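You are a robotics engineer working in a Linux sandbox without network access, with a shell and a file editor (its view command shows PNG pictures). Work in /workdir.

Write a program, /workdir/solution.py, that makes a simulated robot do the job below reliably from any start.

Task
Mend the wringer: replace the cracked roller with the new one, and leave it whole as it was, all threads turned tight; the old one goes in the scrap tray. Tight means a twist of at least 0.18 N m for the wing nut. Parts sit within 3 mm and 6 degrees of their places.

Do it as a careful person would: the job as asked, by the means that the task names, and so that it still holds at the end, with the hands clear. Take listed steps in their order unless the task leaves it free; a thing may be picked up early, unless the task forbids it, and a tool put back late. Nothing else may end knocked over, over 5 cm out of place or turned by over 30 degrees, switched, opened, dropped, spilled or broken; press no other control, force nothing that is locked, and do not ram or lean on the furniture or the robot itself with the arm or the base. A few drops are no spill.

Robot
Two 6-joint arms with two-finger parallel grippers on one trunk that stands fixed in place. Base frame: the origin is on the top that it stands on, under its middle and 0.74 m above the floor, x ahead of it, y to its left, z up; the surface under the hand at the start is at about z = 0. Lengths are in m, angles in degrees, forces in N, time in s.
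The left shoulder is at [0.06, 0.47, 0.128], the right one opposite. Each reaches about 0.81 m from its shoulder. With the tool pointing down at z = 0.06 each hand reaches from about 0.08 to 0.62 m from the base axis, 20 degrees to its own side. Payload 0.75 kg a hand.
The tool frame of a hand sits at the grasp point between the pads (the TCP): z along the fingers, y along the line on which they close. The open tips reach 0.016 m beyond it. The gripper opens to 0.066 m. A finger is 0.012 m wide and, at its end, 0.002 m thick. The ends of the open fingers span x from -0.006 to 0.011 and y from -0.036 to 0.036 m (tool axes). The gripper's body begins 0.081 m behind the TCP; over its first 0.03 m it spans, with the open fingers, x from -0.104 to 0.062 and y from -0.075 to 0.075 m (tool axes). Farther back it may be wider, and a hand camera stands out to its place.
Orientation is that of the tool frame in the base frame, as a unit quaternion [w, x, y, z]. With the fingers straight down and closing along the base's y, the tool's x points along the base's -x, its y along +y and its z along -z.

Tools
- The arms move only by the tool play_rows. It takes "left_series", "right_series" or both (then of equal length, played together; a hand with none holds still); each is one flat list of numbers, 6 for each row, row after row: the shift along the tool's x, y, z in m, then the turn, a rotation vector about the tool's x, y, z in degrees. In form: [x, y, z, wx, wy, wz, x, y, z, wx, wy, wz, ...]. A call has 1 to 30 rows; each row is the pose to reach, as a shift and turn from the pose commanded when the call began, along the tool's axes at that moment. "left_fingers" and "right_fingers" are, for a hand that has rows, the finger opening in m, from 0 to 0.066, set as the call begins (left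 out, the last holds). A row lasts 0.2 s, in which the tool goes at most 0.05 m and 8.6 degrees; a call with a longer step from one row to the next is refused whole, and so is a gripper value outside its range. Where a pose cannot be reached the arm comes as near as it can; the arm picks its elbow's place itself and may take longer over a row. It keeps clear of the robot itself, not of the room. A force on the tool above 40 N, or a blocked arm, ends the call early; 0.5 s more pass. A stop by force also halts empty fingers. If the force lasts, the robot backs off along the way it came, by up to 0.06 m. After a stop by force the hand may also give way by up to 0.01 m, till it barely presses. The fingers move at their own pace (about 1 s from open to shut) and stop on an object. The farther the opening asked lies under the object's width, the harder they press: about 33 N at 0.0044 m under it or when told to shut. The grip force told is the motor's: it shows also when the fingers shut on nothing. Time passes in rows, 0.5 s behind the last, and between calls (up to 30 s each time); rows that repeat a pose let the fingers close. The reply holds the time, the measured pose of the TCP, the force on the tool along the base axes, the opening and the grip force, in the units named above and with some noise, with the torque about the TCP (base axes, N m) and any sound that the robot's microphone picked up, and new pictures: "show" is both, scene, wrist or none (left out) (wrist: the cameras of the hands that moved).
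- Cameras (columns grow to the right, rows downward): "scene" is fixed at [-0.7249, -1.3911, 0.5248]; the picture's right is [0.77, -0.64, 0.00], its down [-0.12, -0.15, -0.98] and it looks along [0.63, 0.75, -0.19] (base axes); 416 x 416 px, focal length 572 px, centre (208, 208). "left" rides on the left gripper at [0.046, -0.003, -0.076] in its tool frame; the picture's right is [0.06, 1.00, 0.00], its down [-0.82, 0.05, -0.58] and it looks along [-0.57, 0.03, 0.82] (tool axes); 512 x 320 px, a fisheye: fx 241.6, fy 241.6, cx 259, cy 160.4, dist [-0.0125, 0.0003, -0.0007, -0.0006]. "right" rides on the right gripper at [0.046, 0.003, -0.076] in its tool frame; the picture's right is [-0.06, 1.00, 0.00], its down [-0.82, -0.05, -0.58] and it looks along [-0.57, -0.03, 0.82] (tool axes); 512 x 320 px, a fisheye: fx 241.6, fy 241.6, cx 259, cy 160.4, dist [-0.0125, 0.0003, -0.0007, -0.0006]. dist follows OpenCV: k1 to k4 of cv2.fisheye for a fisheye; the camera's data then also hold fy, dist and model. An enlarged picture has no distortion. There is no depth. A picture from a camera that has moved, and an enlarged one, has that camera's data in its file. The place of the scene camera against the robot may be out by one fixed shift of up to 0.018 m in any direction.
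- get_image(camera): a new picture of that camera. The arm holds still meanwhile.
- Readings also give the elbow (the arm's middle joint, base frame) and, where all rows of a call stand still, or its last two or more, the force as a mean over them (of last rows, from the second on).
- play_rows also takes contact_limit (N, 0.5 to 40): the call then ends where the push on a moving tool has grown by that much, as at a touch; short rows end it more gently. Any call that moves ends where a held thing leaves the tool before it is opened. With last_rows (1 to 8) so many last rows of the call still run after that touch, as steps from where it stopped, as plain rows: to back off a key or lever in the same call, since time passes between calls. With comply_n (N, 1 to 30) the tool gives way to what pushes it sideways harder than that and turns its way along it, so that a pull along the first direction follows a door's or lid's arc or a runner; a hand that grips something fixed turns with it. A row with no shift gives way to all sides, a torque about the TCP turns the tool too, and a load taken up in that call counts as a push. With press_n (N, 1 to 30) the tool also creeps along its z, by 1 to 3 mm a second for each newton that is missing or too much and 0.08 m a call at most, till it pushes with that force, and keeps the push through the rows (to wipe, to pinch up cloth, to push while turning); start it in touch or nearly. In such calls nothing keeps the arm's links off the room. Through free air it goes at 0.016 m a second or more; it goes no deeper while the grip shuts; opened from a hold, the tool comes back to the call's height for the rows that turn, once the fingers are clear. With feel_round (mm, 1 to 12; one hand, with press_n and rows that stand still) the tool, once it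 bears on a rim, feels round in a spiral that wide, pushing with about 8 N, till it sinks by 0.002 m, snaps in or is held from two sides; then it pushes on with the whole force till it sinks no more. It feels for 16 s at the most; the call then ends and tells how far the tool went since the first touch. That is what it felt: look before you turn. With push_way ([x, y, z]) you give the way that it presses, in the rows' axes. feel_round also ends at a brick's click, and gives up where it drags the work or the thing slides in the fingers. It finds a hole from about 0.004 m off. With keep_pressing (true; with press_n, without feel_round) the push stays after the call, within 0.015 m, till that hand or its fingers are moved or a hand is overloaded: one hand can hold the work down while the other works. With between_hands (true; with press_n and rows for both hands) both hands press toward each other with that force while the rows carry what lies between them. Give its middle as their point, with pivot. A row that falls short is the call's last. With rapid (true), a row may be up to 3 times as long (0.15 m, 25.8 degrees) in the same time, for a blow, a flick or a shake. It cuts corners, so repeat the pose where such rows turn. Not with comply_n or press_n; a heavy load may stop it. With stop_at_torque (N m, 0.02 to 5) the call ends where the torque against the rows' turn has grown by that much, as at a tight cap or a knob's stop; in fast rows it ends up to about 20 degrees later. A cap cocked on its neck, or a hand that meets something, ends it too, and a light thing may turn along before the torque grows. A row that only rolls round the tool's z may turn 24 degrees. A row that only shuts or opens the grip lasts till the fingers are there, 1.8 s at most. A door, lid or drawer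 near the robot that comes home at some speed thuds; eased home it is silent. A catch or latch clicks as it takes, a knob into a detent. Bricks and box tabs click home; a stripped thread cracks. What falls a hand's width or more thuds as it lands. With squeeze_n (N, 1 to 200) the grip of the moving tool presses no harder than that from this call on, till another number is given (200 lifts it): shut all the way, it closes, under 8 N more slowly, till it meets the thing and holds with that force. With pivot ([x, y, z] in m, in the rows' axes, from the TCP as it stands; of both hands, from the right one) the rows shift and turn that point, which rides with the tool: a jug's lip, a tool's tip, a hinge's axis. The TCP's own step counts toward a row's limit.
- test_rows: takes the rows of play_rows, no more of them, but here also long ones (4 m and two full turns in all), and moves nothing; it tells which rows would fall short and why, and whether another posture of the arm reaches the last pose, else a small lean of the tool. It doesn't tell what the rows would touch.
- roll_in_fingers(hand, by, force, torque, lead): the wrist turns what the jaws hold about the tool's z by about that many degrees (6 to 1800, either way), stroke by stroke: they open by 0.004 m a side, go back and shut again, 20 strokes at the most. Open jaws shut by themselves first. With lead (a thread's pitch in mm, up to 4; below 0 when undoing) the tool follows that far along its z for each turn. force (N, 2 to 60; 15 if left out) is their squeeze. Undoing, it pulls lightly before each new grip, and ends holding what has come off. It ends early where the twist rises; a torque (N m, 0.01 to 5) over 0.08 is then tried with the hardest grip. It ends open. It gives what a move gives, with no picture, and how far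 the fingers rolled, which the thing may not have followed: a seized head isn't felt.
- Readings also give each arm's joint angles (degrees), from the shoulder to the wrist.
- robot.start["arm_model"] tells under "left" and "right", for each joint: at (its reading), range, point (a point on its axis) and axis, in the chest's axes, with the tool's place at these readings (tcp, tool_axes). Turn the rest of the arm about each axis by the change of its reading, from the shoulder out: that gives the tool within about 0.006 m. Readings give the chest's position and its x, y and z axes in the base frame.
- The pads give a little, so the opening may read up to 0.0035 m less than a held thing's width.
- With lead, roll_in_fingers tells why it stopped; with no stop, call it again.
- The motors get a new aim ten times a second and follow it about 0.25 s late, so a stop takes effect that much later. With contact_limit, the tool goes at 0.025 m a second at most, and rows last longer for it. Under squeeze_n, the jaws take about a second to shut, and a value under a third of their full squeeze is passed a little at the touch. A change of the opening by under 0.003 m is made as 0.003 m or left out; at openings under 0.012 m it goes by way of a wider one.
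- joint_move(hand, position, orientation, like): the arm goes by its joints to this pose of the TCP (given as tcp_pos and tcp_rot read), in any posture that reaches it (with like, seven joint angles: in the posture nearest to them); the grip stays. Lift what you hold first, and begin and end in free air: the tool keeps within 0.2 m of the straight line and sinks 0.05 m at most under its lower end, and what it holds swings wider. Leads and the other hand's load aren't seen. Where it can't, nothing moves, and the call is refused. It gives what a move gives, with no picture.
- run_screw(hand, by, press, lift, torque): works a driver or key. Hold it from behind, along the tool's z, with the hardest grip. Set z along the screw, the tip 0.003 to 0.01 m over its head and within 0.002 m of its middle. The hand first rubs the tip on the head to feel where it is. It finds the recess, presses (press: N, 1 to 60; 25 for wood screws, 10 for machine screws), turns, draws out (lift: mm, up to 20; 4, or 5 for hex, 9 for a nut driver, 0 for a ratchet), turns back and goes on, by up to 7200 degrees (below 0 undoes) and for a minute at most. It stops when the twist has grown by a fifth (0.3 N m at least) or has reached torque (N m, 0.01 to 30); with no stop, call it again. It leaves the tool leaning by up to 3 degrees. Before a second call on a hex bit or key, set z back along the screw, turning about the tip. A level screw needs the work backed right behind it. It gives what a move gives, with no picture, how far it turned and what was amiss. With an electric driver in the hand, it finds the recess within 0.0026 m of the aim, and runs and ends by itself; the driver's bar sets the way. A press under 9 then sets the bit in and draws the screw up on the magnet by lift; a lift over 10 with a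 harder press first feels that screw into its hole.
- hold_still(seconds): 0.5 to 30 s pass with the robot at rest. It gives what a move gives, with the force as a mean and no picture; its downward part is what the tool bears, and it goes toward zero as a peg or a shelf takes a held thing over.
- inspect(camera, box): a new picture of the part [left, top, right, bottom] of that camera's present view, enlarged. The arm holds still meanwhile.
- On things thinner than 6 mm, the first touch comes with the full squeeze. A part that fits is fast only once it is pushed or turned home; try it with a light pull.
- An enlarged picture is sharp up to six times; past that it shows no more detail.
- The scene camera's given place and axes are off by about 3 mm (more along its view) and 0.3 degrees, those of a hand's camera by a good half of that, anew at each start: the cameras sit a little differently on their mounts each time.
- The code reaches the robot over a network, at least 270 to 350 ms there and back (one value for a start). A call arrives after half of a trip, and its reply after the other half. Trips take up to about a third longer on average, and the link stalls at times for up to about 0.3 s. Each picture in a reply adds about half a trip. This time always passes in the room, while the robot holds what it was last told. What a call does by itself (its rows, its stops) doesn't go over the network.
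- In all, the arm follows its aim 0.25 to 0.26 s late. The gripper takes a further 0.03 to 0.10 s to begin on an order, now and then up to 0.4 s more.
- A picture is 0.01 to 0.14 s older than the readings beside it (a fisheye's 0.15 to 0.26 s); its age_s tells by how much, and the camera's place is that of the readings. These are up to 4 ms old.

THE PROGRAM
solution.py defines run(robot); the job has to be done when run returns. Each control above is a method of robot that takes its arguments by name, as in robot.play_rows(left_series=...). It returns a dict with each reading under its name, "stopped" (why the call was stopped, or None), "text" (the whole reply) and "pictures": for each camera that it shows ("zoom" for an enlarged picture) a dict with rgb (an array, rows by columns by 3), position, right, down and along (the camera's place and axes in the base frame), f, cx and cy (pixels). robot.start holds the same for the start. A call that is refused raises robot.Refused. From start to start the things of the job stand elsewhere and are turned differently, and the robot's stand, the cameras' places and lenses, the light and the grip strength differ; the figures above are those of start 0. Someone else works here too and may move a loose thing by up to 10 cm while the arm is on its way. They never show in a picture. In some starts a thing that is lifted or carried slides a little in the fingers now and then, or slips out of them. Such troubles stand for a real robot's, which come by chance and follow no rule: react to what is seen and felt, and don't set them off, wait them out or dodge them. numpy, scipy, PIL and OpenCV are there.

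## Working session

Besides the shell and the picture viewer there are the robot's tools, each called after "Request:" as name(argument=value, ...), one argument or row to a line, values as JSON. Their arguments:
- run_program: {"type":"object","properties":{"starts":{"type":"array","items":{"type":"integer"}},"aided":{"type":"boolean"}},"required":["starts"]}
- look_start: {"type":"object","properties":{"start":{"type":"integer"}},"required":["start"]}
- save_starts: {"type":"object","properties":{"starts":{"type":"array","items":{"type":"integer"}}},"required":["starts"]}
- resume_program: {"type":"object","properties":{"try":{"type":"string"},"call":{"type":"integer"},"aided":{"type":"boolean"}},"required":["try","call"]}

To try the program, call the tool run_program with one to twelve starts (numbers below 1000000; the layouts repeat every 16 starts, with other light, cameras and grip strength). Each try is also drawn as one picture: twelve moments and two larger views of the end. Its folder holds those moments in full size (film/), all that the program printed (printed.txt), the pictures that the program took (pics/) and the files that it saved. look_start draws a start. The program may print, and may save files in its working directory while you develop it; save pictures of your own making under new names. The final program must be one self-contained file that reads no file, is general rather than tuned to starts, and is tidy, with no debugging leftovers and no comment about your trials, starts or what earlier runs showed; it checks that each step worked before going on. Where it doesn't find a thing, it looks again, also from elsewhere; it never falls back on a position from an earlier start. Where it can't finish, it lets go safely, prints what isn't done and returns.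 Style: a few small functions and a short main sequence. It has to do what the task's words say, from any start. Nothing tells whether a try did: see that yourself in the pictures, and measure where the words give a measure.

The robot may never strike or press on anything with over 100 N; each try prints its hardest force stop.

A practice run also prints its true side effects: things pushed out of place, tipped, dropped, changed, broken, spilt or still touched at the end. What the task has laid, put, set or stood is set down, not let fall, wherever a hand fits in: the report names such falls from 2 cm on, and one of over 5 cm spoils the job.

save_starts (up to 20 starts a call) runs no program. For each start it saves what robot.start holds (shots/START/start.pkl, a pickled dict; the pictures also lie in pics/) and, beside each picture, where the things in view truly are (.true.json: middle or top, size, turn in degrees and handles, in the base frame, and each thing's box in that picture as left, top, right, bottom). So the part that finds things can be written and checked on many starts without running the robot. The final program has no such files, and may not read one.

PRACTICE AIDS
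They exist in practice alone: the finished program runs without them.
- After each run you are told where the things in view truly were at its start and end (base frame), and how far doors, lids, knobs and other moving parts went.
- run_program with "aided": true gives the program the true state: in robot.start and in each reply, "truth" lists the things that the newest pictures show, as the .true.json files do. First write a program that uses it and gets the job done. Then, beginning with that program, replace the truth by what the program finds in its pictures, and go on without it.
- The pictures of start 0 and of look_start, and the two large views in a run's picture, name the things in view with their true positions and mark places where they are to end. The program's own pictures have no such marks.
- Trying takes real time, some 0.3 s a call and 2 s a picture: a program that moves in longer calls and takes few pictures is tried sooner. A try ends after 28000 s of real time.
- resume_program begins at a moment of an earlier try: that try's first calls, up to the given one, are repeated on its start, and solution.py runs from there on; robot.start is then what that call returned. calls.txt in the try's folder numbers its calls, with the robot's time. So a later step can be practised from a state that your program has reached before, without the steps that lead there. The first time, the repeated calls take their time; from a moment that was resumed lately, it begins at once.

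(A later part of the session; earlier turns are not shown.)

```bash
cd /workdir && cat dev/src/c_vision.py
```

```text
# ---------------------------------------------------------------- pictures

class View:
    """A picture and its camera; T is the camera's pose."""

    def __init__(self, picture, base=np.eye(4)):
        self.f = np.array([picture['f'], picture.get('fy', picture['f'])])
        self.centre = np.array([picture['cx'], picture['cy']]) - .5
        self.lens = [*picture['dist'][::-1], 1] if picture.get('model') == 'fisheye' else None
        self.T = base @ from_axes(picture['position'], [picture[k] for k in ('right', 'down', 'along')])
        self.log = np.log(cv2.GaussianBlur(picture['rgb'].astype(np.float32), (0, 0), .7) + 12)
        self.own = []
        self.balance()

    def balance(self):
        """Takes the colour cast out, going by the table."""
        seen, cast = tint(self.log[::4, ::4]).reshape(-1, 3) - COLOURS['table'], np.zeros(3)
        for radius in (.25, .15, .1, .1):
            near = (norm((seen - cast)[:, :2], axis=1) < radius) & (seen[:, 2] > -.7) & (seen[:, 1] - seen[:, 0] > -.17)
            if near.mean() > .08:
                cast = np.median(seen[near], 0)
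        self.log -= np.float32([cast[0], 0, cast[1]])

    def project(self, points):
        Q = apply(inv(self.T), points)
        if self.lens is None:
            return self.centre + self.f * Q[..., :2] / np.maximum(Q[..., 2:], .1)
        angle = np.arctan2(norm(Q[..., :2], axis=-1, keepdims=True), Q[..., 2:])
        return self.centre + self.f * unit(Q[..., :2]) * angle * np.polyval(self.lens, np.minimum(angle, 1.4) ** 2)

    def rays(self, pixels):
        m = (pixels - self.centre) / self.f
        angle = radius = norm(m, axis=-1, keepdims=True)
        for _ in range(4):
            angle = np.arctan(radius) if self.lens is None else radius / np.polyval(self.lens, angle ** 2)
        return np.concatenate([unit(m) * np.sin(angle), np.cos(angle)], -1) @ self.T[:3, :3].T

    def shows(self, pixels):
        inside = ((pixels > 3) & (pixels < np.array(self.log.shape[1::-1]) - 4)).all(-1)
        return inside if self.lens is None else inside & (norm(pixels - self.centre, axis=-1) < 250)


def sample(image, pixels):
    """The image's values at any array of pixel positions."""
    flat = pixels.reshape(-1, 2).astype(np.float32)
    rows = np.pad(flat, ((0, 1000 - len(flat) % 1000), (0, 0))).reshape(-1, 1000, 2)
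    values = cv2.remap(image, rows, None, cv2.INTER_LINEAR, borderMode=cv2.BORDER_REPLICATE)
    return values.reshape(-1, *image.shape[2:])[:len(flat)].reshape(pixels.shape[:-1] + image.shape[2:])


def tint(log):
    """Log RGB in the terms of COLOURS."""
    return log @ np.array([[1, 0, 0], [-1, -1, 1], [0, 1, 0]], np.float32)


def across(view, points, tangents):
    """Pixels of edge points, and the edges' normals in the picture."""
    pixels = view.project(points)
    return pixels, unit(view.project(points + .1 * tangents) - pixels)[:, ::-1] * (-1, 1)


def outline(view, things, others):
    """Visible edge points of the things: points, pixels, normals and the colours on both sides."""
    eye, rows = view.T[:3, 3], []
    for number, (T, solid) in enumerate((thing.T, solid) for thing in things for solid in thing.solids):
        a, b, n1, n2 = (solid.edges @ T[:3, :3].T).transpose(1, 0, 2)
        a, b = a + T[:3, 3], b + T[:3, 3]
        front1, front2 = ((eye - a) * n1).sum(1) > 0, ((eye - a) * n2).sum(1) > 0
        drawn = (front1 != front2) | (front1 & ((n1 * n2).sum(1) < .85))
        length = norm(b - a, axis=1) / norm((a + b) / 2 - eye, axis=1) * view.f[0]
        count = np.minimum(length / 4 + np.arange(len(a)) * .618 % 1, 300).astype(int) * drawn
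        edge = np.repeat(np.arange(len(a)), count)
        along = (np.arange(len(edge)) - (np.cumsum(count) - count)[edge] + .5) / count[edge]
        rows.append(np.c_[a[edge] + (b - a)[edge] * along[:, None], unit(b - a)[edge], np.full(len(edge), number)])
    rows = np.vstack(rows)
    rows = rows[view.shows(view.project(rows[:, :3]))]
    points, owner, scene = rows[:, :3], rows[:, 6], [*things, *others, *view.own]
    pixels, normals = across(view, points, rows[:, 3:6])
    rays = np.vstack([unit(points - eye), view.rays(pixels - 2 * normals), view.rays(pixels + 2 * normals)])
    distance, solid = (x.reshape(3, -1) for x in cast(scene, eye, rays))
    keep = (distance[0] > norm(points - eye, axis=1) - .4) & (solid[1:] == owner).any(0)
    colours = np.array([s.colour for thing in scene for s in thing.solids] + ['table'])
    return points[keep], pixels[keep], normals[keep], colours[solid[1:, keep]]


def find_edges(view, pixels, normals, sides, window):
    """Along each normal, the offset of the best step between the expected colours, and its weight."""
    steps, weights = np.arange(-window - 2.5, window + 2.6, .5), np.array([1, 1, .25])
    line = pixels[:, None] + steps[:, None] * normals[:, None]
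    log = sum(sample(view.log, line + k * normals[:, None, ::-1] * (1, -1)) for k in (-1, 0, 1)) / 3
    seen, alike = tint(log) * weights, (sides[0] == sides[1])[:, None]
    before, after = (np.array([COLOURS[c] for c in side]).reshape(-1, 1, 3) * weights for side in sides)
    change = seen[:, 7:-3] - seen[:, 3:-7]
    score = np.where(alike, np.abs(change[..., 2]), (change * unit(after - before)).sum(2))
    for colour, expected, side in ((seen[:, :-10], before, sides[0]), (seen[:, 10:], after, sides[1])):
        score = score * np.exp(-np.minimum(norm(colour - expected, axis=2), .5) ** 2 / .15 * (side != 'any')[:, None])
    row, best = np.arange(len(pixels)), np.argmax(score * np.exp(-.5 * (steps[5:-5] / window) ** 2), 1)
    weight = np.clip(score[row, best] / .06, 0, 1) * (0 < best) * (best < 4 * window) * np.where(alike[:, 0], .5, 1)
    ramp = np.exp(log[row[:, None], best[:, None] + np.arange(1, 10)])
    rise = (np.diff(ramp, axis=1) * (ramp[:, -1:] - ramp[:, :1])).sum(2)
    rise = np.maximum(rise - .4 * rise.max(1, keepdims=True), 0) + 1e-9
    return steps[best + 5] + rise @ np.arange(-1.75, 2, .5) / rise.sum(1), weight


def solve(residual, x, weight, spread, scale):
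    """One robust least-squares step with a prior of zero: the estimate, its information, the residuals."""
    J = np.array([residual(x + e) - residual(x - e) for e in np.eye(len(x)) * .01]).T / .02
    start, step, prior = residual(x), 0 * x, np.diag(np.array(spread, float) ** -2)
    for width in (3, 2, 1.5, 1, 1, 1):
        k = weight / (1 + ((start + J @ step) / scale / width) ** 2) ** 2 / scale ** 2 / 8
        information = J.T @ (J * k[:, None]) + prior
        step = -np.linalg.solve(information, J.T @ (k * start) + prior @ x)
    return x + step, information, start + J @ step


class Fit:
    """Moves things together, by about `spread` in the axes of `frame`, till their edges match the picture.

    Edges are sought within `reach` pixels. motion: what to apply to the poses; T: the first thing's new pose;
    share: the part of the `count` edge points that matches.
    """

    def __init__(self, view, things, others, frame, spread, reach):
        x, self.motion = np.zeros(6), np.eye(4)
        for window in (w for w in (24, 18, 16, 12, 8, 6, 4, 2.5, 2) if w <= reach):
            points, pixels, normals, sides = outline(view, [t.at(self.motion @ t.T) for t in things], others)
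            offset, weight = find_edges(view, pixels, normals, sides, window)
            local = apply(inv(self.motion @ frame), points)

            def residual(x):
                return ((view.project(apply(frame @ twist(x), local)) - pixels) * normals).sum(1) - offset

            x, self.information, miss = solve(residual, x, weight, spread, max(window / 4, .6))
            self.motion = frame @ twist(x) @ inv(frame)
        borders = sides[0] != sides[1]
        self.count = borders.sum()
        self.share = ((np.abs(miss) < 1) & (weight > .3) & borders).sum() / max(self.count, 20)
        self.T = self.motion @ things[0].T


def finger_shift(view, tool, opening):
    """How far the camera sits off its place on the tool, going by the rims of the open fingers."""
    rim = np.array([[(15, 18.5, -20), (7.8, 2.9, 16)], [(-1.9, 0, 16), (-14.9, 3.6, -20)]]) + (0, opening / 2, 0)
    lines = [(a * (1, s, 1), (b - a) * (1, s, 1), s) for a, b in rim for s in (1, -1)]
    points = np.array([a + d * t for a, d, _ in lines for t in np.linspace(.08, .92, 24)])
    tangents = np.repeat([-s * unit(d) for _, d, s in lines], 24, 0) @ tool[:3, :3].T
    sides, x = np.repeat([['any'], ['finger']], len(points), 1), np.zeros(3)
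    for window in (12, 8, 5, 3, 2):
        pixels, normals = across(view, apply(tool, points - x), tangents)
        offset, weight = find_edges(view, pixels, normals, sides, window)

        def residual(x):
            return ((view.project(apply(tool, points - x)) - pixels) * normals).sum(1) - offset

        x = solve(residual, x, weight, [6, 6, 6], max(window / 4, .5))[0]
    return x


def likeness(view, known):
    """At every second pixel: how far the camera sees, and how like each colour it is, unless a known thing is why."""
    seen, scene = tint(view.log[::2, ::2]), [*known, *view.own]
    misfit = {name: (((seen - colour) * (1, 1, .15)) ** 2).sum(2) for name, colour in COLOURS.items() if name != 'any'}
    least = np.min(list(misfit.values()), 0)
    like = {name: np.exp((least - value) / .012) for name, value in misfit.items()}
    pixels = 2. * np.moveaxis(np.indices(least.shape)[::-1], 0, 2)
    depth, solid = (x.reshape(least.shape) for x in cast(scene, view.T[:3, 3], view.rays(pixels).reshape(-1, 3)))
    depth[~view.shows(pixels) | ((like['finger'] > .9) & (seen[..., 2] < 3.9))] = 0
    floors = np.array([s.floor for thing in scene for s in thing.solids] + [True])[solid]
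    like['any'] = (1 - like['table']) * ndimage.binary_erosion(floors, iterations=2)
    names, new = np.array([s.colour for thing in scene for s in thing.solids] + [''])[solid], 1
    for name in set(names.flat) - {''}:
        new = new * (1 - like[name] * ndimage.binary_dilation(names == name, iterations=2))
    like = {name: np.float32(value * new) for name, value in like.items()}
    return np.float32(np.minimum(depth, 3000)), {**like, 'none': 1 - like['any']}


def marks(thing):
    """Well spread points just under the thing's surface and on the table round it, and their colours.

    The small parts shine, so any colour but that of what they lie on will do for them.
    """
    solids = [s for s in thing.solids if (thing.small or s.colour not in ('steel', 'label')) and s.extent.min() > .5]
    points = [s.middle + (skin([s], max(norm(s.extent) / 12, 2)) - s.middle) * np.maximum(1 - 3 / s.extent, .4) for s in solids]
    colours = np.repeat([s.colour for s in solids], [len(p) for p in points])
    points, above = apply(thing.T, np.vstack(points)), np.array([0, 0, 500])
    first = cast([Thing(solids, thing.T)], above, unit(points - above))[1]
    shown = np.array([s.colour for s in solids])[first] == colours
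    points, colours, distance, chosen = points[shown], np.where(thing.small, 'any', colours[shown]), np.inf, [0]
    while len(chosen) < (20 if thing.small else 60):
        distance = np.minimum(distance, norm(points - points[chosen[-1]], axis=1))
        chosen.append(distance.argmax())
    low, high = points.min(0) - 14, points.max(0) + 14
    ring = [(low + (high - low) * (i / 4, j / 4, 0)) * (1, 1, 0) for i, j in product(range(5), repeat=2) if {i, j} & {0, 4}]
    return np.vstack([points[chosen], ring]), [*colours[chosen], *['none' if thing.small else 'table'] * len(ring)]


class Evidence:
    """What several views tell of the colours over a patch of the table, besides the known things."""
    CELL = 4

    def __init__(self, views, known, centre, reach):
        self.xs, self.ys = (np.arange(c - r, c + r, self.CELL) for c, r in zip(centre, reach))
        self.maps, self.levels = [(view, *likeness(view, known)) for view in views], {}

    def level(self, z, colour):
        """The evidence for a colour at a height; what no view shows counts a little."""
        if (z, colour) not in self.levels:
            points = np.stack(np.meshgrid(self.xs, self.ys, [z], indexing='ij'), -1)[:, :, 0]
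            total, count = .03, .1
            for view, depth, like in self.maps:
                pixels = view.project(points)
                visible = view.shows(pixels) & (norm(points - view.T[:3, 3], axis=2) < sample(depth, pixels / 2) + 8)
                total, count = total + visible * sample(like[colour], pixels / 2), count + visible
            self.levels[z, colour] = np.float32(total / count)
        return self.levels[z, colour]

    def at(self, points, colour):
        """The evidence for a colour on the table under the points."""
        return sample(self.level(0, colour), (points[:, 1::-1] - (self.ys[0], self.xs[0])) / self.CELL)

    def score(self, points, colours):
        """For each place on the grid, the mean evidence at the points shifted there."""
        total = 0
        for (x, y, z), colour in zip(points, colours):
            level = self.level(z // 8 * 8 + 4 if z < 48 else z // 16 * 16 + 8, colour)
            total = total + cv2.warpAffine(level, np.c_[np.eye(2), [-y / self.CELL, -x / self.CELL]], level.shape[::-1])
        return total / len(points)

    def best(self, thing, count):
        """The likeliest poses of a thing in one of its rests, with their scores; for a small one, at three places."""
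        poses, scores, chosen = [], [], []
        for rest in thing.rests:
            points, colours = marks(thing.at(rest))
            poses += [upright((0, 0, 0), yaw) @ rest for yaw in thing.yaws]
            scores += [self.score(points @ rot([0, 0, yaw]).T, colours).ravel() for yaw in thing.yaws]
        scores, grid = np.array(scores), np.array(list(product(self.xs, self.ys, [0])))
        for _ in range(3 if thing.small else 1):
            near = np.flatnonzero(norm(grid - grid[scores.max(0).argmax()], axis=1) < (30 if thing.small else np.inf))
            limit = len(chosen) + count
            for k in np.argsort(-scores[:, near].max(1)):
                place = near[scores[k, near].argmax()]
                T = pose(grid[place]) @ poses[k]
                if len(chosen) < limit and scores[k, place] > .35 and all(np.abs(gap(T, c[0])).max() > 15 for c in chosen):
                    chosen.append((T, scores[k, place]))
            scores[:, near] = 0
        return chosen
```

```bash
cd /workdir && cat dev/src/d_arm.py dev/src/e_bench.py
```

```text
# ---------------------------------------------------------------- arms

REACH = 597


class Chain:
    """Kinematics of one arm."""
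    JOINTS = [0, 1, 3, 4, 5, 6]

    def __init__(self, start, name, base):
        model, chest = start['arm_model'][name], base @ from_axes(start['chest position'], start['chest axes'])
        self.zero, self.range, points, axes = (np.array(model[k])[self.JOINTS] for k in ('at', 'range', 'point', 'axis'))
        self.points, self.axes = apply(chest, 1000 * points), unit(axes @ chest[:3, :3].T)
        self.range[4, 0] = 12  # a straight wrist would have to spin to follow the tool
        self.tool = chest @ from_axes(model['tcp'], model['tool_axes'])

    def forward(self, q):
        """Tool pose and Jacobian."""
        M, points, axes = np.eye(4), [], []
        for R, point, axis in zip(rot(self.axes * (q - self.zero)[:, None]), self.points, self.axes):
            points.append(apply(M, point))
            axes.append(M[:3, :3] @ axis)
            M = M @ pose(point - R @ point, R)
        T = M @ self.tool
        return T, np.c_[np.radians(np.cross(axes, T[:3, 3] - points)), axes].T

    def inverse(self, T, q):
        """Joint angles near q for the pose, whatever their ranges."""
        weights = np.array([1, 1, 1, 4, 4, 4])
        for _ in range(40):
            reached, J = self.forward(q)
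            miss, J = gap(T, reached), J * weights[:, None]
            if np.abs(miss).max() < .05:
                return q
            step = np.linalg.solve(J.T @ J + .3 * np.eye(6), J.T @ (miss * weights))
            q = q + step * min(1, 20 / np.abs(step).max())
        raise Trouble(f'{T[:3, 3].round()} is out of reach')


class Arm:
    """One arm with its camera.

    Two Kalman filters make it exact. One holds the errors of the readings: joint offsets, camera mount,
    place of the base, and a local rest. The other holds how far each joint sags and lags behind its command.
    """

    def __init__(self, robot, name, side):
        self.robot, self.name, self.side, self.reply, self.base = robot, name, side, robot.start, np.eye(4)
        self.chain, self.command = Chain(robot.start, name, self.base), self.read
        self.part, self.hold, self.width = None, None, 0
        self.mount = inv(self.read) @ View(robot.start['pictures'][name], self.base).T
        self.errors = np.zeros(24)
        self.doubt = np.diag(np.r_[1, 1, 1, 3, 3, 3, 3, 3, 2, .3, .3, .3, 20, 20, 2, .3, .3, 3, .5, .5, .5, .2, .2, .2] ** 2)
        self.give = np.array([(0, 0, lag, 0) for lag in (.27, .42, .48, .1, .1, .3)])
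        self.give_doubt = np.array([np.diag([.4, .5, .35 * lag, .1]) ** 2 for lag in self.give[:, 2]])
        self.unloaded = self.give, self.give_doubt

    def rebase(self, base):
        self.command = base @ inv(self.base) @ self.command
        self.base, self.chain = base, Chain(self.robot.start, self.name, base)

    def adopt_base(self):
        """Moves the base to where the calibration has found it."""
        centre = pose((0, 0, 100))
        self.rebase(nudge(centre, self.errors[12:18]) @ inv(centre) @ self.base)
        self.errors[12:18] = 0

    def value(self, key):
        return np.array(self.reply[f'{self.name}_{key}'])

    @property
    def read(self):
        return self.base @ pose(1000 * self.value('tcp_pos'), Rotation.from_quat(np.roll(self.value('tcp_rot'), -1)).as_matrix())

    @property
    def q(self):
        return self.value('joint angles')[Chain.JOINTS]

    @property
    def opening(self):
        return 1000 * self.value('grip_width')

    @property
    def tool(self):
        return self.corrected(self.read, self.q)

    def effects(self, T, q, camera=False):
        """How each error moves the tool, or the tool as its camera judges it."""
        R, base = T[:3, :3] * camera, np.eye(6)
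        base[:3, 3:] = np.radians(np.cross(np.eye(3), T[:3, 3] - (0, 0, 100))).T
        return np.hstack([self.chain.forward(q)[1], block_diag(R, R), base, np.eye(6)])

    def corrected(self, read, q):
        return nudge(read, self.effects(read, q) @ self.errors)

    def learn(self, effects, measured, noise):
        gain = self.doubt @ effects.T @ inv(effects @ self.doubt @ effects.T + noise)
        self.errors = self.errors + gain @ measured
        self.doubt = self.doubt - gain @ effects @ self.doubt

    def aim(self, T, q):
        """The reading and joint angles at which the tool truly is at T."""
        read = T
        for _ in range(2):
            read = nudge(read, gap(T, self.corrected(read, q)))
            q = self.chain.inverse(read, q)
        return nudge(read, gap(T, self.corrected(read, q))), q

    def bearing(self, T):
        """The direction from the shoulder to the wrist, which is also the middle of the hand's range of headings."""
        x, y, _ = apply(T, (0, 0, -200)) - self.chain.points[1]
        return np.degrees(np.arctan2(y, x))

    def wrist(self, T):
        """The heading of T, unwrapped."""
        return self.bearing(T) + wrap(heading(T) - self.bearing(T))

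    def stretch(self, T):
        return norm(apply(T, (0, 0, -200)) - self.chain.points[1])

    def reaches(self, T):
        """Whether the pose is within reach with some reserve."""
        if not 200 < self.stretch(T) < REACH or abs(self.bearing(T)) > 120:
            return False
        q, start = self.chain.zero.copy(), self.chain.tool
        q[0] += (self.bearing(T) - self.bearing(start)) * self.chain.axes[0, 2]
        q[5] += (wrap(heading(T) - self.bearing(T)) - wrap(heading(start) - self.bearing(start))) * self.side
        try:
            q = self.aim(T, q)[1]
        except Trouble:
            return False
        return (np.abs(q - self.chain.range.mean(1)) < np.ptp(self.chain.range, axis=1) / 2 - (3, 3, 3, 3, 3, 12)).all()

    def line(self, A, B, step):
        yaw, shift = np.array([0, 0, self.wrist(B) - self.wrist(A)]), B[:3, 3] - A[:3, 3]
        tilt = rotvec(rot(-yaw) @ B[:3, :3] @ A[:3, :3].T)
        count = int(max(norm(shift) / step, norm(tilt + yaw) / 7.5)) + 1
        return [pose(A[:3, 3] + shift * t, rot(yaw * t) @ rot(tilt * t) @ A[:3, :3]) for t in np.arange(1, count + 1) / count]

    def play(self, commands, opening=None, **options):
        """Sends the commanded poses as rows; tells whether they ran to their end."""
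        poses = [self.command]
        for T in commands:
            step, last = gap(T, poses[-1]), poses[-1]
            local = step[3:] @ last[:3, :3]
            rolls = norm(step[:3]) < 1e-6 and norm(local[:2]) < 1e-6
            count = int(max(norm(step[:3]) / 48, norm(local) / (23 if rolls else 8.4))) + 1
            poses += [nudge(last, step * k / count) for k in range(1, count + 1)]
        if opening is not None:
            options[self.name + '_fingers'] = opening / 1000
        for i in range(1, len(poses), 30):
            steps = [inv(self.command) @ T for T in poses[i:i + 30]]
            rows = [float(v) for T in steps for v in (*T[:3, 3] / 1000, *rotvec(T[:3, :3]))]
            self.reply = self.robot.play_rows(**{self.name + '_series': rows}, **options)
            self.command = self.command @ steps[-1]
            if self.reply['stopped']:
                print('   STOP', self.reply['stopped'])  # DEV
                self.command = self.lead(self.read, self.q)
                break
        stopped = self.reply['stopped']
        if self.part:
            self.part.T = self.tool @ self.hold
            self.feel()
        return not stopped

    def trail(self, q, way=0):
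        """What each joint's sag and lag go by: its lever, and the way it moves."""
        lever = self.chain.forward(q)[1][2] / -10
        return np.c_[np.ones(6), lever, -way * np.ones(6), -way * np.abs(lever)]

    def lead(self, read, q, way=0):
        """The command that brings the joints, moving that way, to a reading; or with no way, rests them there."""
        return nudge(read, -self.chain.forward(q)[1] @ (self.give * self.trail(q, way)).sum(1))

    def feel(self):
        """Makes sure that the part is still between the fingers."""
        if self.opening < self.width - 4:
            self.reply = self.robot.hold_still(seconds=1)
            part, self.width = self.part, self.opening
            if self.opening < 2:
                self.load(None)
                raise Lost(f'the {part.name} has slipped out of the fingers')

    def load(self, part):
        """Notes what the hand now holds."""
        self.part, self.hold, self.width = part, part and inv(self.tool) @ part.T, self.opening
        if part:
            self.unloaded = self.give.copy(), self.give_doubt.copy()
            self.give_doubt += np.diag([0, 2, 0, .5]) ** 2 * part.mass ** 2
        else:
            self.give, self.give_doubt = self.unloaded

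    def move(self, *goals, step=40, free=True, **options):
        """Straight moves of the true tool. Free ones, which touch nothing, teach sag and lag."""
        start, first = self.tool, self.q
        q = turned = self.aim(start, first)[1]
        way, commands = np.zeros(6), []
        for A, B in zip((start, *goals), goals):
            for T in self.line(A, B, step):
                read, q = self.aim(T, q)
                moved = np.abs(q - turned) > .03
                way, turned = np.where(moved, np.sign(q - turned), way), np.where(moved, q, turned)
                commands.append(self.lead(read, q, way))
            commands += commands[-1:] * 2
        if not self.play(commands + [self.lead(read, q)], **options):
            raise Trouble(f'the {self.name} hand was stopped on its way')
        distance = norm(gap(goals[-1], start)[:3])
        self.errors[18:] *= np.exp(-distance / 150)
        self.doubt[18:, 18:] += np.diag([.25] * 3 + [.0225] * 3) * min(1, distance / 100 + .05)
        self.give_doubt += np.diag([np.abs(q - first)[1:3].max() * .006 + .02, 0, .01, 0]) ** 2
        J = self.chain.forward(q)[1]
        misses = np.linalg.solve(J.T @ J + np.eye(6) * .01, J.T @ gap(self.read, read))
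        for j in np.flatnonzero(way * free):
            h, doubt = self.trail(q, way)[j], self.give_doubt[j]
            doubt[0, 0] += max(0, misses[j] ** 2 - 9 * h @ doubt @ h - .25)
            gain = doubt @ h / (h @ doubt @ h + .005)
            self.give[j] += gain * misses[j]
            doubt -= np.outer(gain, h @ doubt)

    def settle(self, T, tolerance=.5, tries=3):
        """Comes down to T till it is there; the joints' friction then acts the same way each time."""
        for _ in range(tries):
            if np.abs(gap(self.tool, T)).max() > tolerance:
                self.move(raised(T, 5), T)

    def relax(self):
        """Takes the push off whatever the hand bears on."""
        self.play([self.lead(self.read, self.q)])

    def grip(self, opening):
        self.play([self.command], opening)

    def look(self, zoom=None):
        if zoom is None:
            picture = self.robot.get_image(camera=self.name)['pictures'][self.name]
        else:
            picture = self.robot.inspect(camera=self.name, box=zoom)['pictures']['zoom']
        view = View(picture, self.base)
        view.read = view.T @ inv(self.mount)
        return self.place(view)

    def place(self, view):
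        """Puts the view's camera and the fingers where the calibration has them."""
        view.tool = self.corrected(view.read, self.q)
        view.T = view.tool @ twist(self.errors[6:12]) @ self.mount
        view.own = [Thing(finger_shape(self.opening), view.tool)]
        return view

    def calibrate_mount(self, views):
        shift = np.median([finger_shift(view, view.T @ inv(self.mount), self.opening) for view in views], 0)
        print('   mount', self.name, np.array([finger_shift(view, view.T @ inv(self.mount), self.opening) for view in views]).round(1).tolist())  # DEV
        self.learn(np.eye(24)[6:9], shift - self.errors[6:9], np.diag([.1, .1, .3]))

    def calibrate(self, view, known, others):
        """Corrects the arm by where the view shows the known things; tells whether it found them."""
        effects = self.effects(view.read, self.q, camera=True)
        spread = 2 * np.sqrt(np.diag(effects @ self.doubt @ effects.T)) + [1, 1, 1, .3, .3, .3]
        fits = []
        for reach in (6, 12, 16, 24) if spread[:3].max() > 10 else (6, 12):
            if not fits or fits[0].share < .7 or spread[:3].max() > 5:
                fits.append(Fit(view, known, others, pose(view.tool[:3, 3]), spread, reach))
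        fit = max(fits, key=lambda fit: fit.share)
        print('   cal', self.name, len(fits), gap(inv(fit.motion) @ view.tool, view.tool), '%.2f %d' % (fit.share, fit.count))  # DEV
        if fit.share < .55 or fit.count < 60:
            return False
        noise = inv(fit.information) + np.diag([.04] * 3 + [.005] * 3)
        self.learn(effects, gap(inv(fit.motion) @ view.tool, view.tool), noise)
        self.place(view)
        return True
# ---------------------------------------------------------------- the bench

OPEN = 66


def on_wringer(T):
    return T[2, 3] > 90


def on_floor(T, things):
    """The pose T, raised from the table onto the floor of a thing where there is one."""
    depth = cast(things, np.array([*T[:2, 3], 9]), np.array([[0, 0, -1]]))[0][0]
    return raised(T, max(0, 9 - depth))


class Part(Thing):
    """A part of the wringer.

    depth: how far it sits in its seat; chamfer: how far outward the seat's mouth lies;
    point: where the fingers take it; width: what they then read.
    sides, leans and shifts vary the grip; rolls and turns leave the part looking the same.
    falls: the spins and tilts with which it may lie on its side; waist: where the fingers then take it.
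    """
    sides, leans, shifts, rolls, turns, falls = (90, -90), (0,), (0,), (0,), (0,), ()
    chamfer, mass = 0, .05

    def __init__(self, name, solids, seat):
        super().__init__(solids, pose(seat))
        self.name, self.seat, self.points = name, self.T, skin(solids, 8)
        self.rests = [self.resting(np.eye(3)), *(self.resting(rot([0, tilt * s, 0]) @ rot([0, 0, spin]))
                                                  for spin, tilt in self.falls for s in (1, -1))]
        self.perches = [self.seat]

    def resting(self, R):
        """The pose, turned by R, in which it touches the table round the origin."""
        points = self.points @ R.T
        return pose(-(points.min(0) + points.max(0) * (1, 1, 0)) / (2, 2, 1), R)

    @property
    def fitted(self):
        return on_wringer(self.T)

    @property
    def toppled(self):
        return self.small and self.T[2, 2] < .7

    @property
    def opening(self):
        return min(OPEN, self.width + 28)

    def grips(self):
        """Tool poses in the part's frame."""
        if not self.toppled:
            return [upright((0, shift, self.point[1]), side) @ down((self.point[0], 0, 0), 0, lean)
                    for side, lean, shift in product(self.sides, self.leans, self.shifts)]
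        waist, grips = apply(self.T, (0, 0, self.waist)), []
        height = waist[2] - apply(self.T, self.points)[:, 2].min() - .5
        yaw = np.degrees(np.arctan2(self.T[1, 2], self.T[0, 2]))
        for lean in (45, 35, 0):
            tips = pose([-3, 0, (height - 5 * np.sin(np.radians(lean))) / np.cos(np.radians(lean)) - 16])
            grips += [inv(self.T) @ tool @ tips for tool in (down(waist, yaw, -lean), down(waist, yaw + 180, lean))]
        return grips

    def alike(self, T):
        """The poses that come to the same as T."""
        return [T] if self.toppled else [T @ pose(R=rot([0, 0, turn]) @ rot([0, roll, 0]))
                                         for roll in self.rolls for turn in self.turns]

    def lift(self, T):
        """How far to raise it from T to have it clear."""
        return 14 + self.depth * on_wringer(T)


class Nut(Part):
    depth, point, sides, turns = STUD_TOP - BAR_TOP, (1, 17), (90,), (0, 180)
    falls, waist = ((0, 118), (15, 90), (-15, 90)), 12

    def __init__(self, name, y):
        super().__init__(name, nut_shape(), (0, y, BAR_TOP))
        self.perches = [upright((0, y, THREAD_START), yaw) for yaw in range(0, 180, 20)]

    @property
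    def width(self):
        """It is taken by the hub, but by the wing tips when it lies on its side."""
        return 43 if self.toppled else 16.5


class Bar(Part):
    depth, point, width, leans, mass = STUD_TOP - BAR_TOP + 16, (2.5, 12), 33.3, (0, 10, -10, 20, -20), .15


class Bearing(Part):
    depth, chamfer, point, width, leans = 23.5, .6, (2.5, 47), 16.5, (0, 10, -10)
    falls, waist = ((0, 90), (90, 90)), 40


class Roller(Part):
    depth, point, width, mass = 30.5, (1, 3), 44, .45
    sides, leans, shifts = (90,), (0, 10, -10, 20, -20), (0, 12, -12, 24, -24)
    rolls, turns = (0, 10, -10, 20, -20, 30, -30), (0, 180)


class Bench:
    """The arms, and what is known of the things on the table."""

    def __init__(self, robot):
        self.arms = [Arm(robot, 'left', 1), Arm(robot, 'right', -1)]
        self.body, self.frame, self.tray = Thing(robot_shape()), Thing(frame_shape()), Thing(tray_shape())
        self.nuts = [Nut(f'{arm.name} wing nut', STUD_Y * arm.side) for arm in self.arms]
        self.bearings = [Bearing(f'{arm.name} bearing', bearing_shape(), (0, 131.5 * arm.side, 104)) for arm in self.arms]
        self.bar = Bar('pressure bar', bar_shape(), (0, 0, BAR_TOP - 8))
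        self.old = Roller('cracked roller', roller_shape('cracked'), (0, 0, 102))
        self.new = Roller('new roller', roller_shape('cream'), (0, 0, 102))
        self.things = [self.body, self.frame, *self.nuts, *self.bearings, self.bar, self.old]
        self.tray.name, self.bare, self.reserved = 'scrap tray', None, {self.new: self.new}

    def other(self, arm):
        return self.arms[arm is self.arms[0]]

    def nearest(self, T):
        return min(self.arms, key=lambda arm: arm.stretch(down(T[:3, 3])))

    def holder(self, part):
        return next((arm for arm in self.arms if arm.part is part), None)

    def others(self, *left_out):
        return [thing for thing in self.things if thing not in left_out]

    def around(self, arm, *left_out):
        """What an arm sees and has to avoid."""
        return [*self.others(*left_out), Thing(hand_shape(self.other(arm).opening), self.other(arm).tool)]

    def look(self, arm):
        """A picture, which also calibrates the arm where it shows the wringer."""
        view = arm.look()
        arm.calibrate(view, [self.frame], self.around(arm, self.frame))
        if arm.part:
            arm.part.T = arm.tool @ arm.hold
        return view

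    def refit(self, arm, view, thing, spread, guesses=(np.zeros(6),), frame=None):
        """Moves the thing to where the view shows it, starting from guessed motions; tells whether it is there."""
        frame, around, fits = upright(thing.T[:3, 3], heading(thing.T)) if frame is None else frame, self.around(arm, thing), []
        for guess in guesses:
            if not fits or fits[0].share < .7:
                fits.append(Fit(view, [thing.at(frame @ twist(guess) @ inv(frame) @ thing.T)], around, frame, spread, 12))
        best = max(fits, key=lambda fit: fit.share + .1 * (fit is fits[0]))
        print('   fit', thing.name, gap(best.T, thing.T), '%.2f %d' % (best.share, best.count), *['%.2f' % f.share for f in fits[:9] if len(fits) > 1])  # DEV
        DEV.fit(self, arm, view, thing, best)  # DEV
        if best.share > .45:
            thing.T = best.T
        return best.share > .45

    def search(self, thing, views, guesses=(), centre=(50, 0), reach=(340, 640)):
        """Moves the thing to where the views show it, at a guess or on a patch of the table; tells whether it is there."""
        others, best = self.others(thing), 0
        likely = [(on_floor(T, others), score) for T, score in Evidence(views, others, centre, reach).best(thing, 8)]
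        for T, weight in [(T, .9) for T in guesses] + likely:
            fits = [Fit(view, [thing.at(T)], others, pose(T[:3, 3]), [12, 12, 3, 1, 1, 8], 12) for view in views]
            scores = [weight ** 3 * fit.count * (fit.share - .45) for fit in fits]
            sum(scores) > 0 and print('     try', T[:3, 3], T[:3, 2], round(heading(T)), '%.2f %.1f' % (weight, sum(scores)), [(int(f.count), round(float(f.share), 2)) for f in fits])  # DEV
            if sum(scores) > best:
                best, thing.T = sum(scores), fits[np.argmax(scores)].T
        print('   search', thing.name, best, thing.T[:3, 3], thing.T[:3, 2], heading(thing.T))  # DEV
        return best > 0
```

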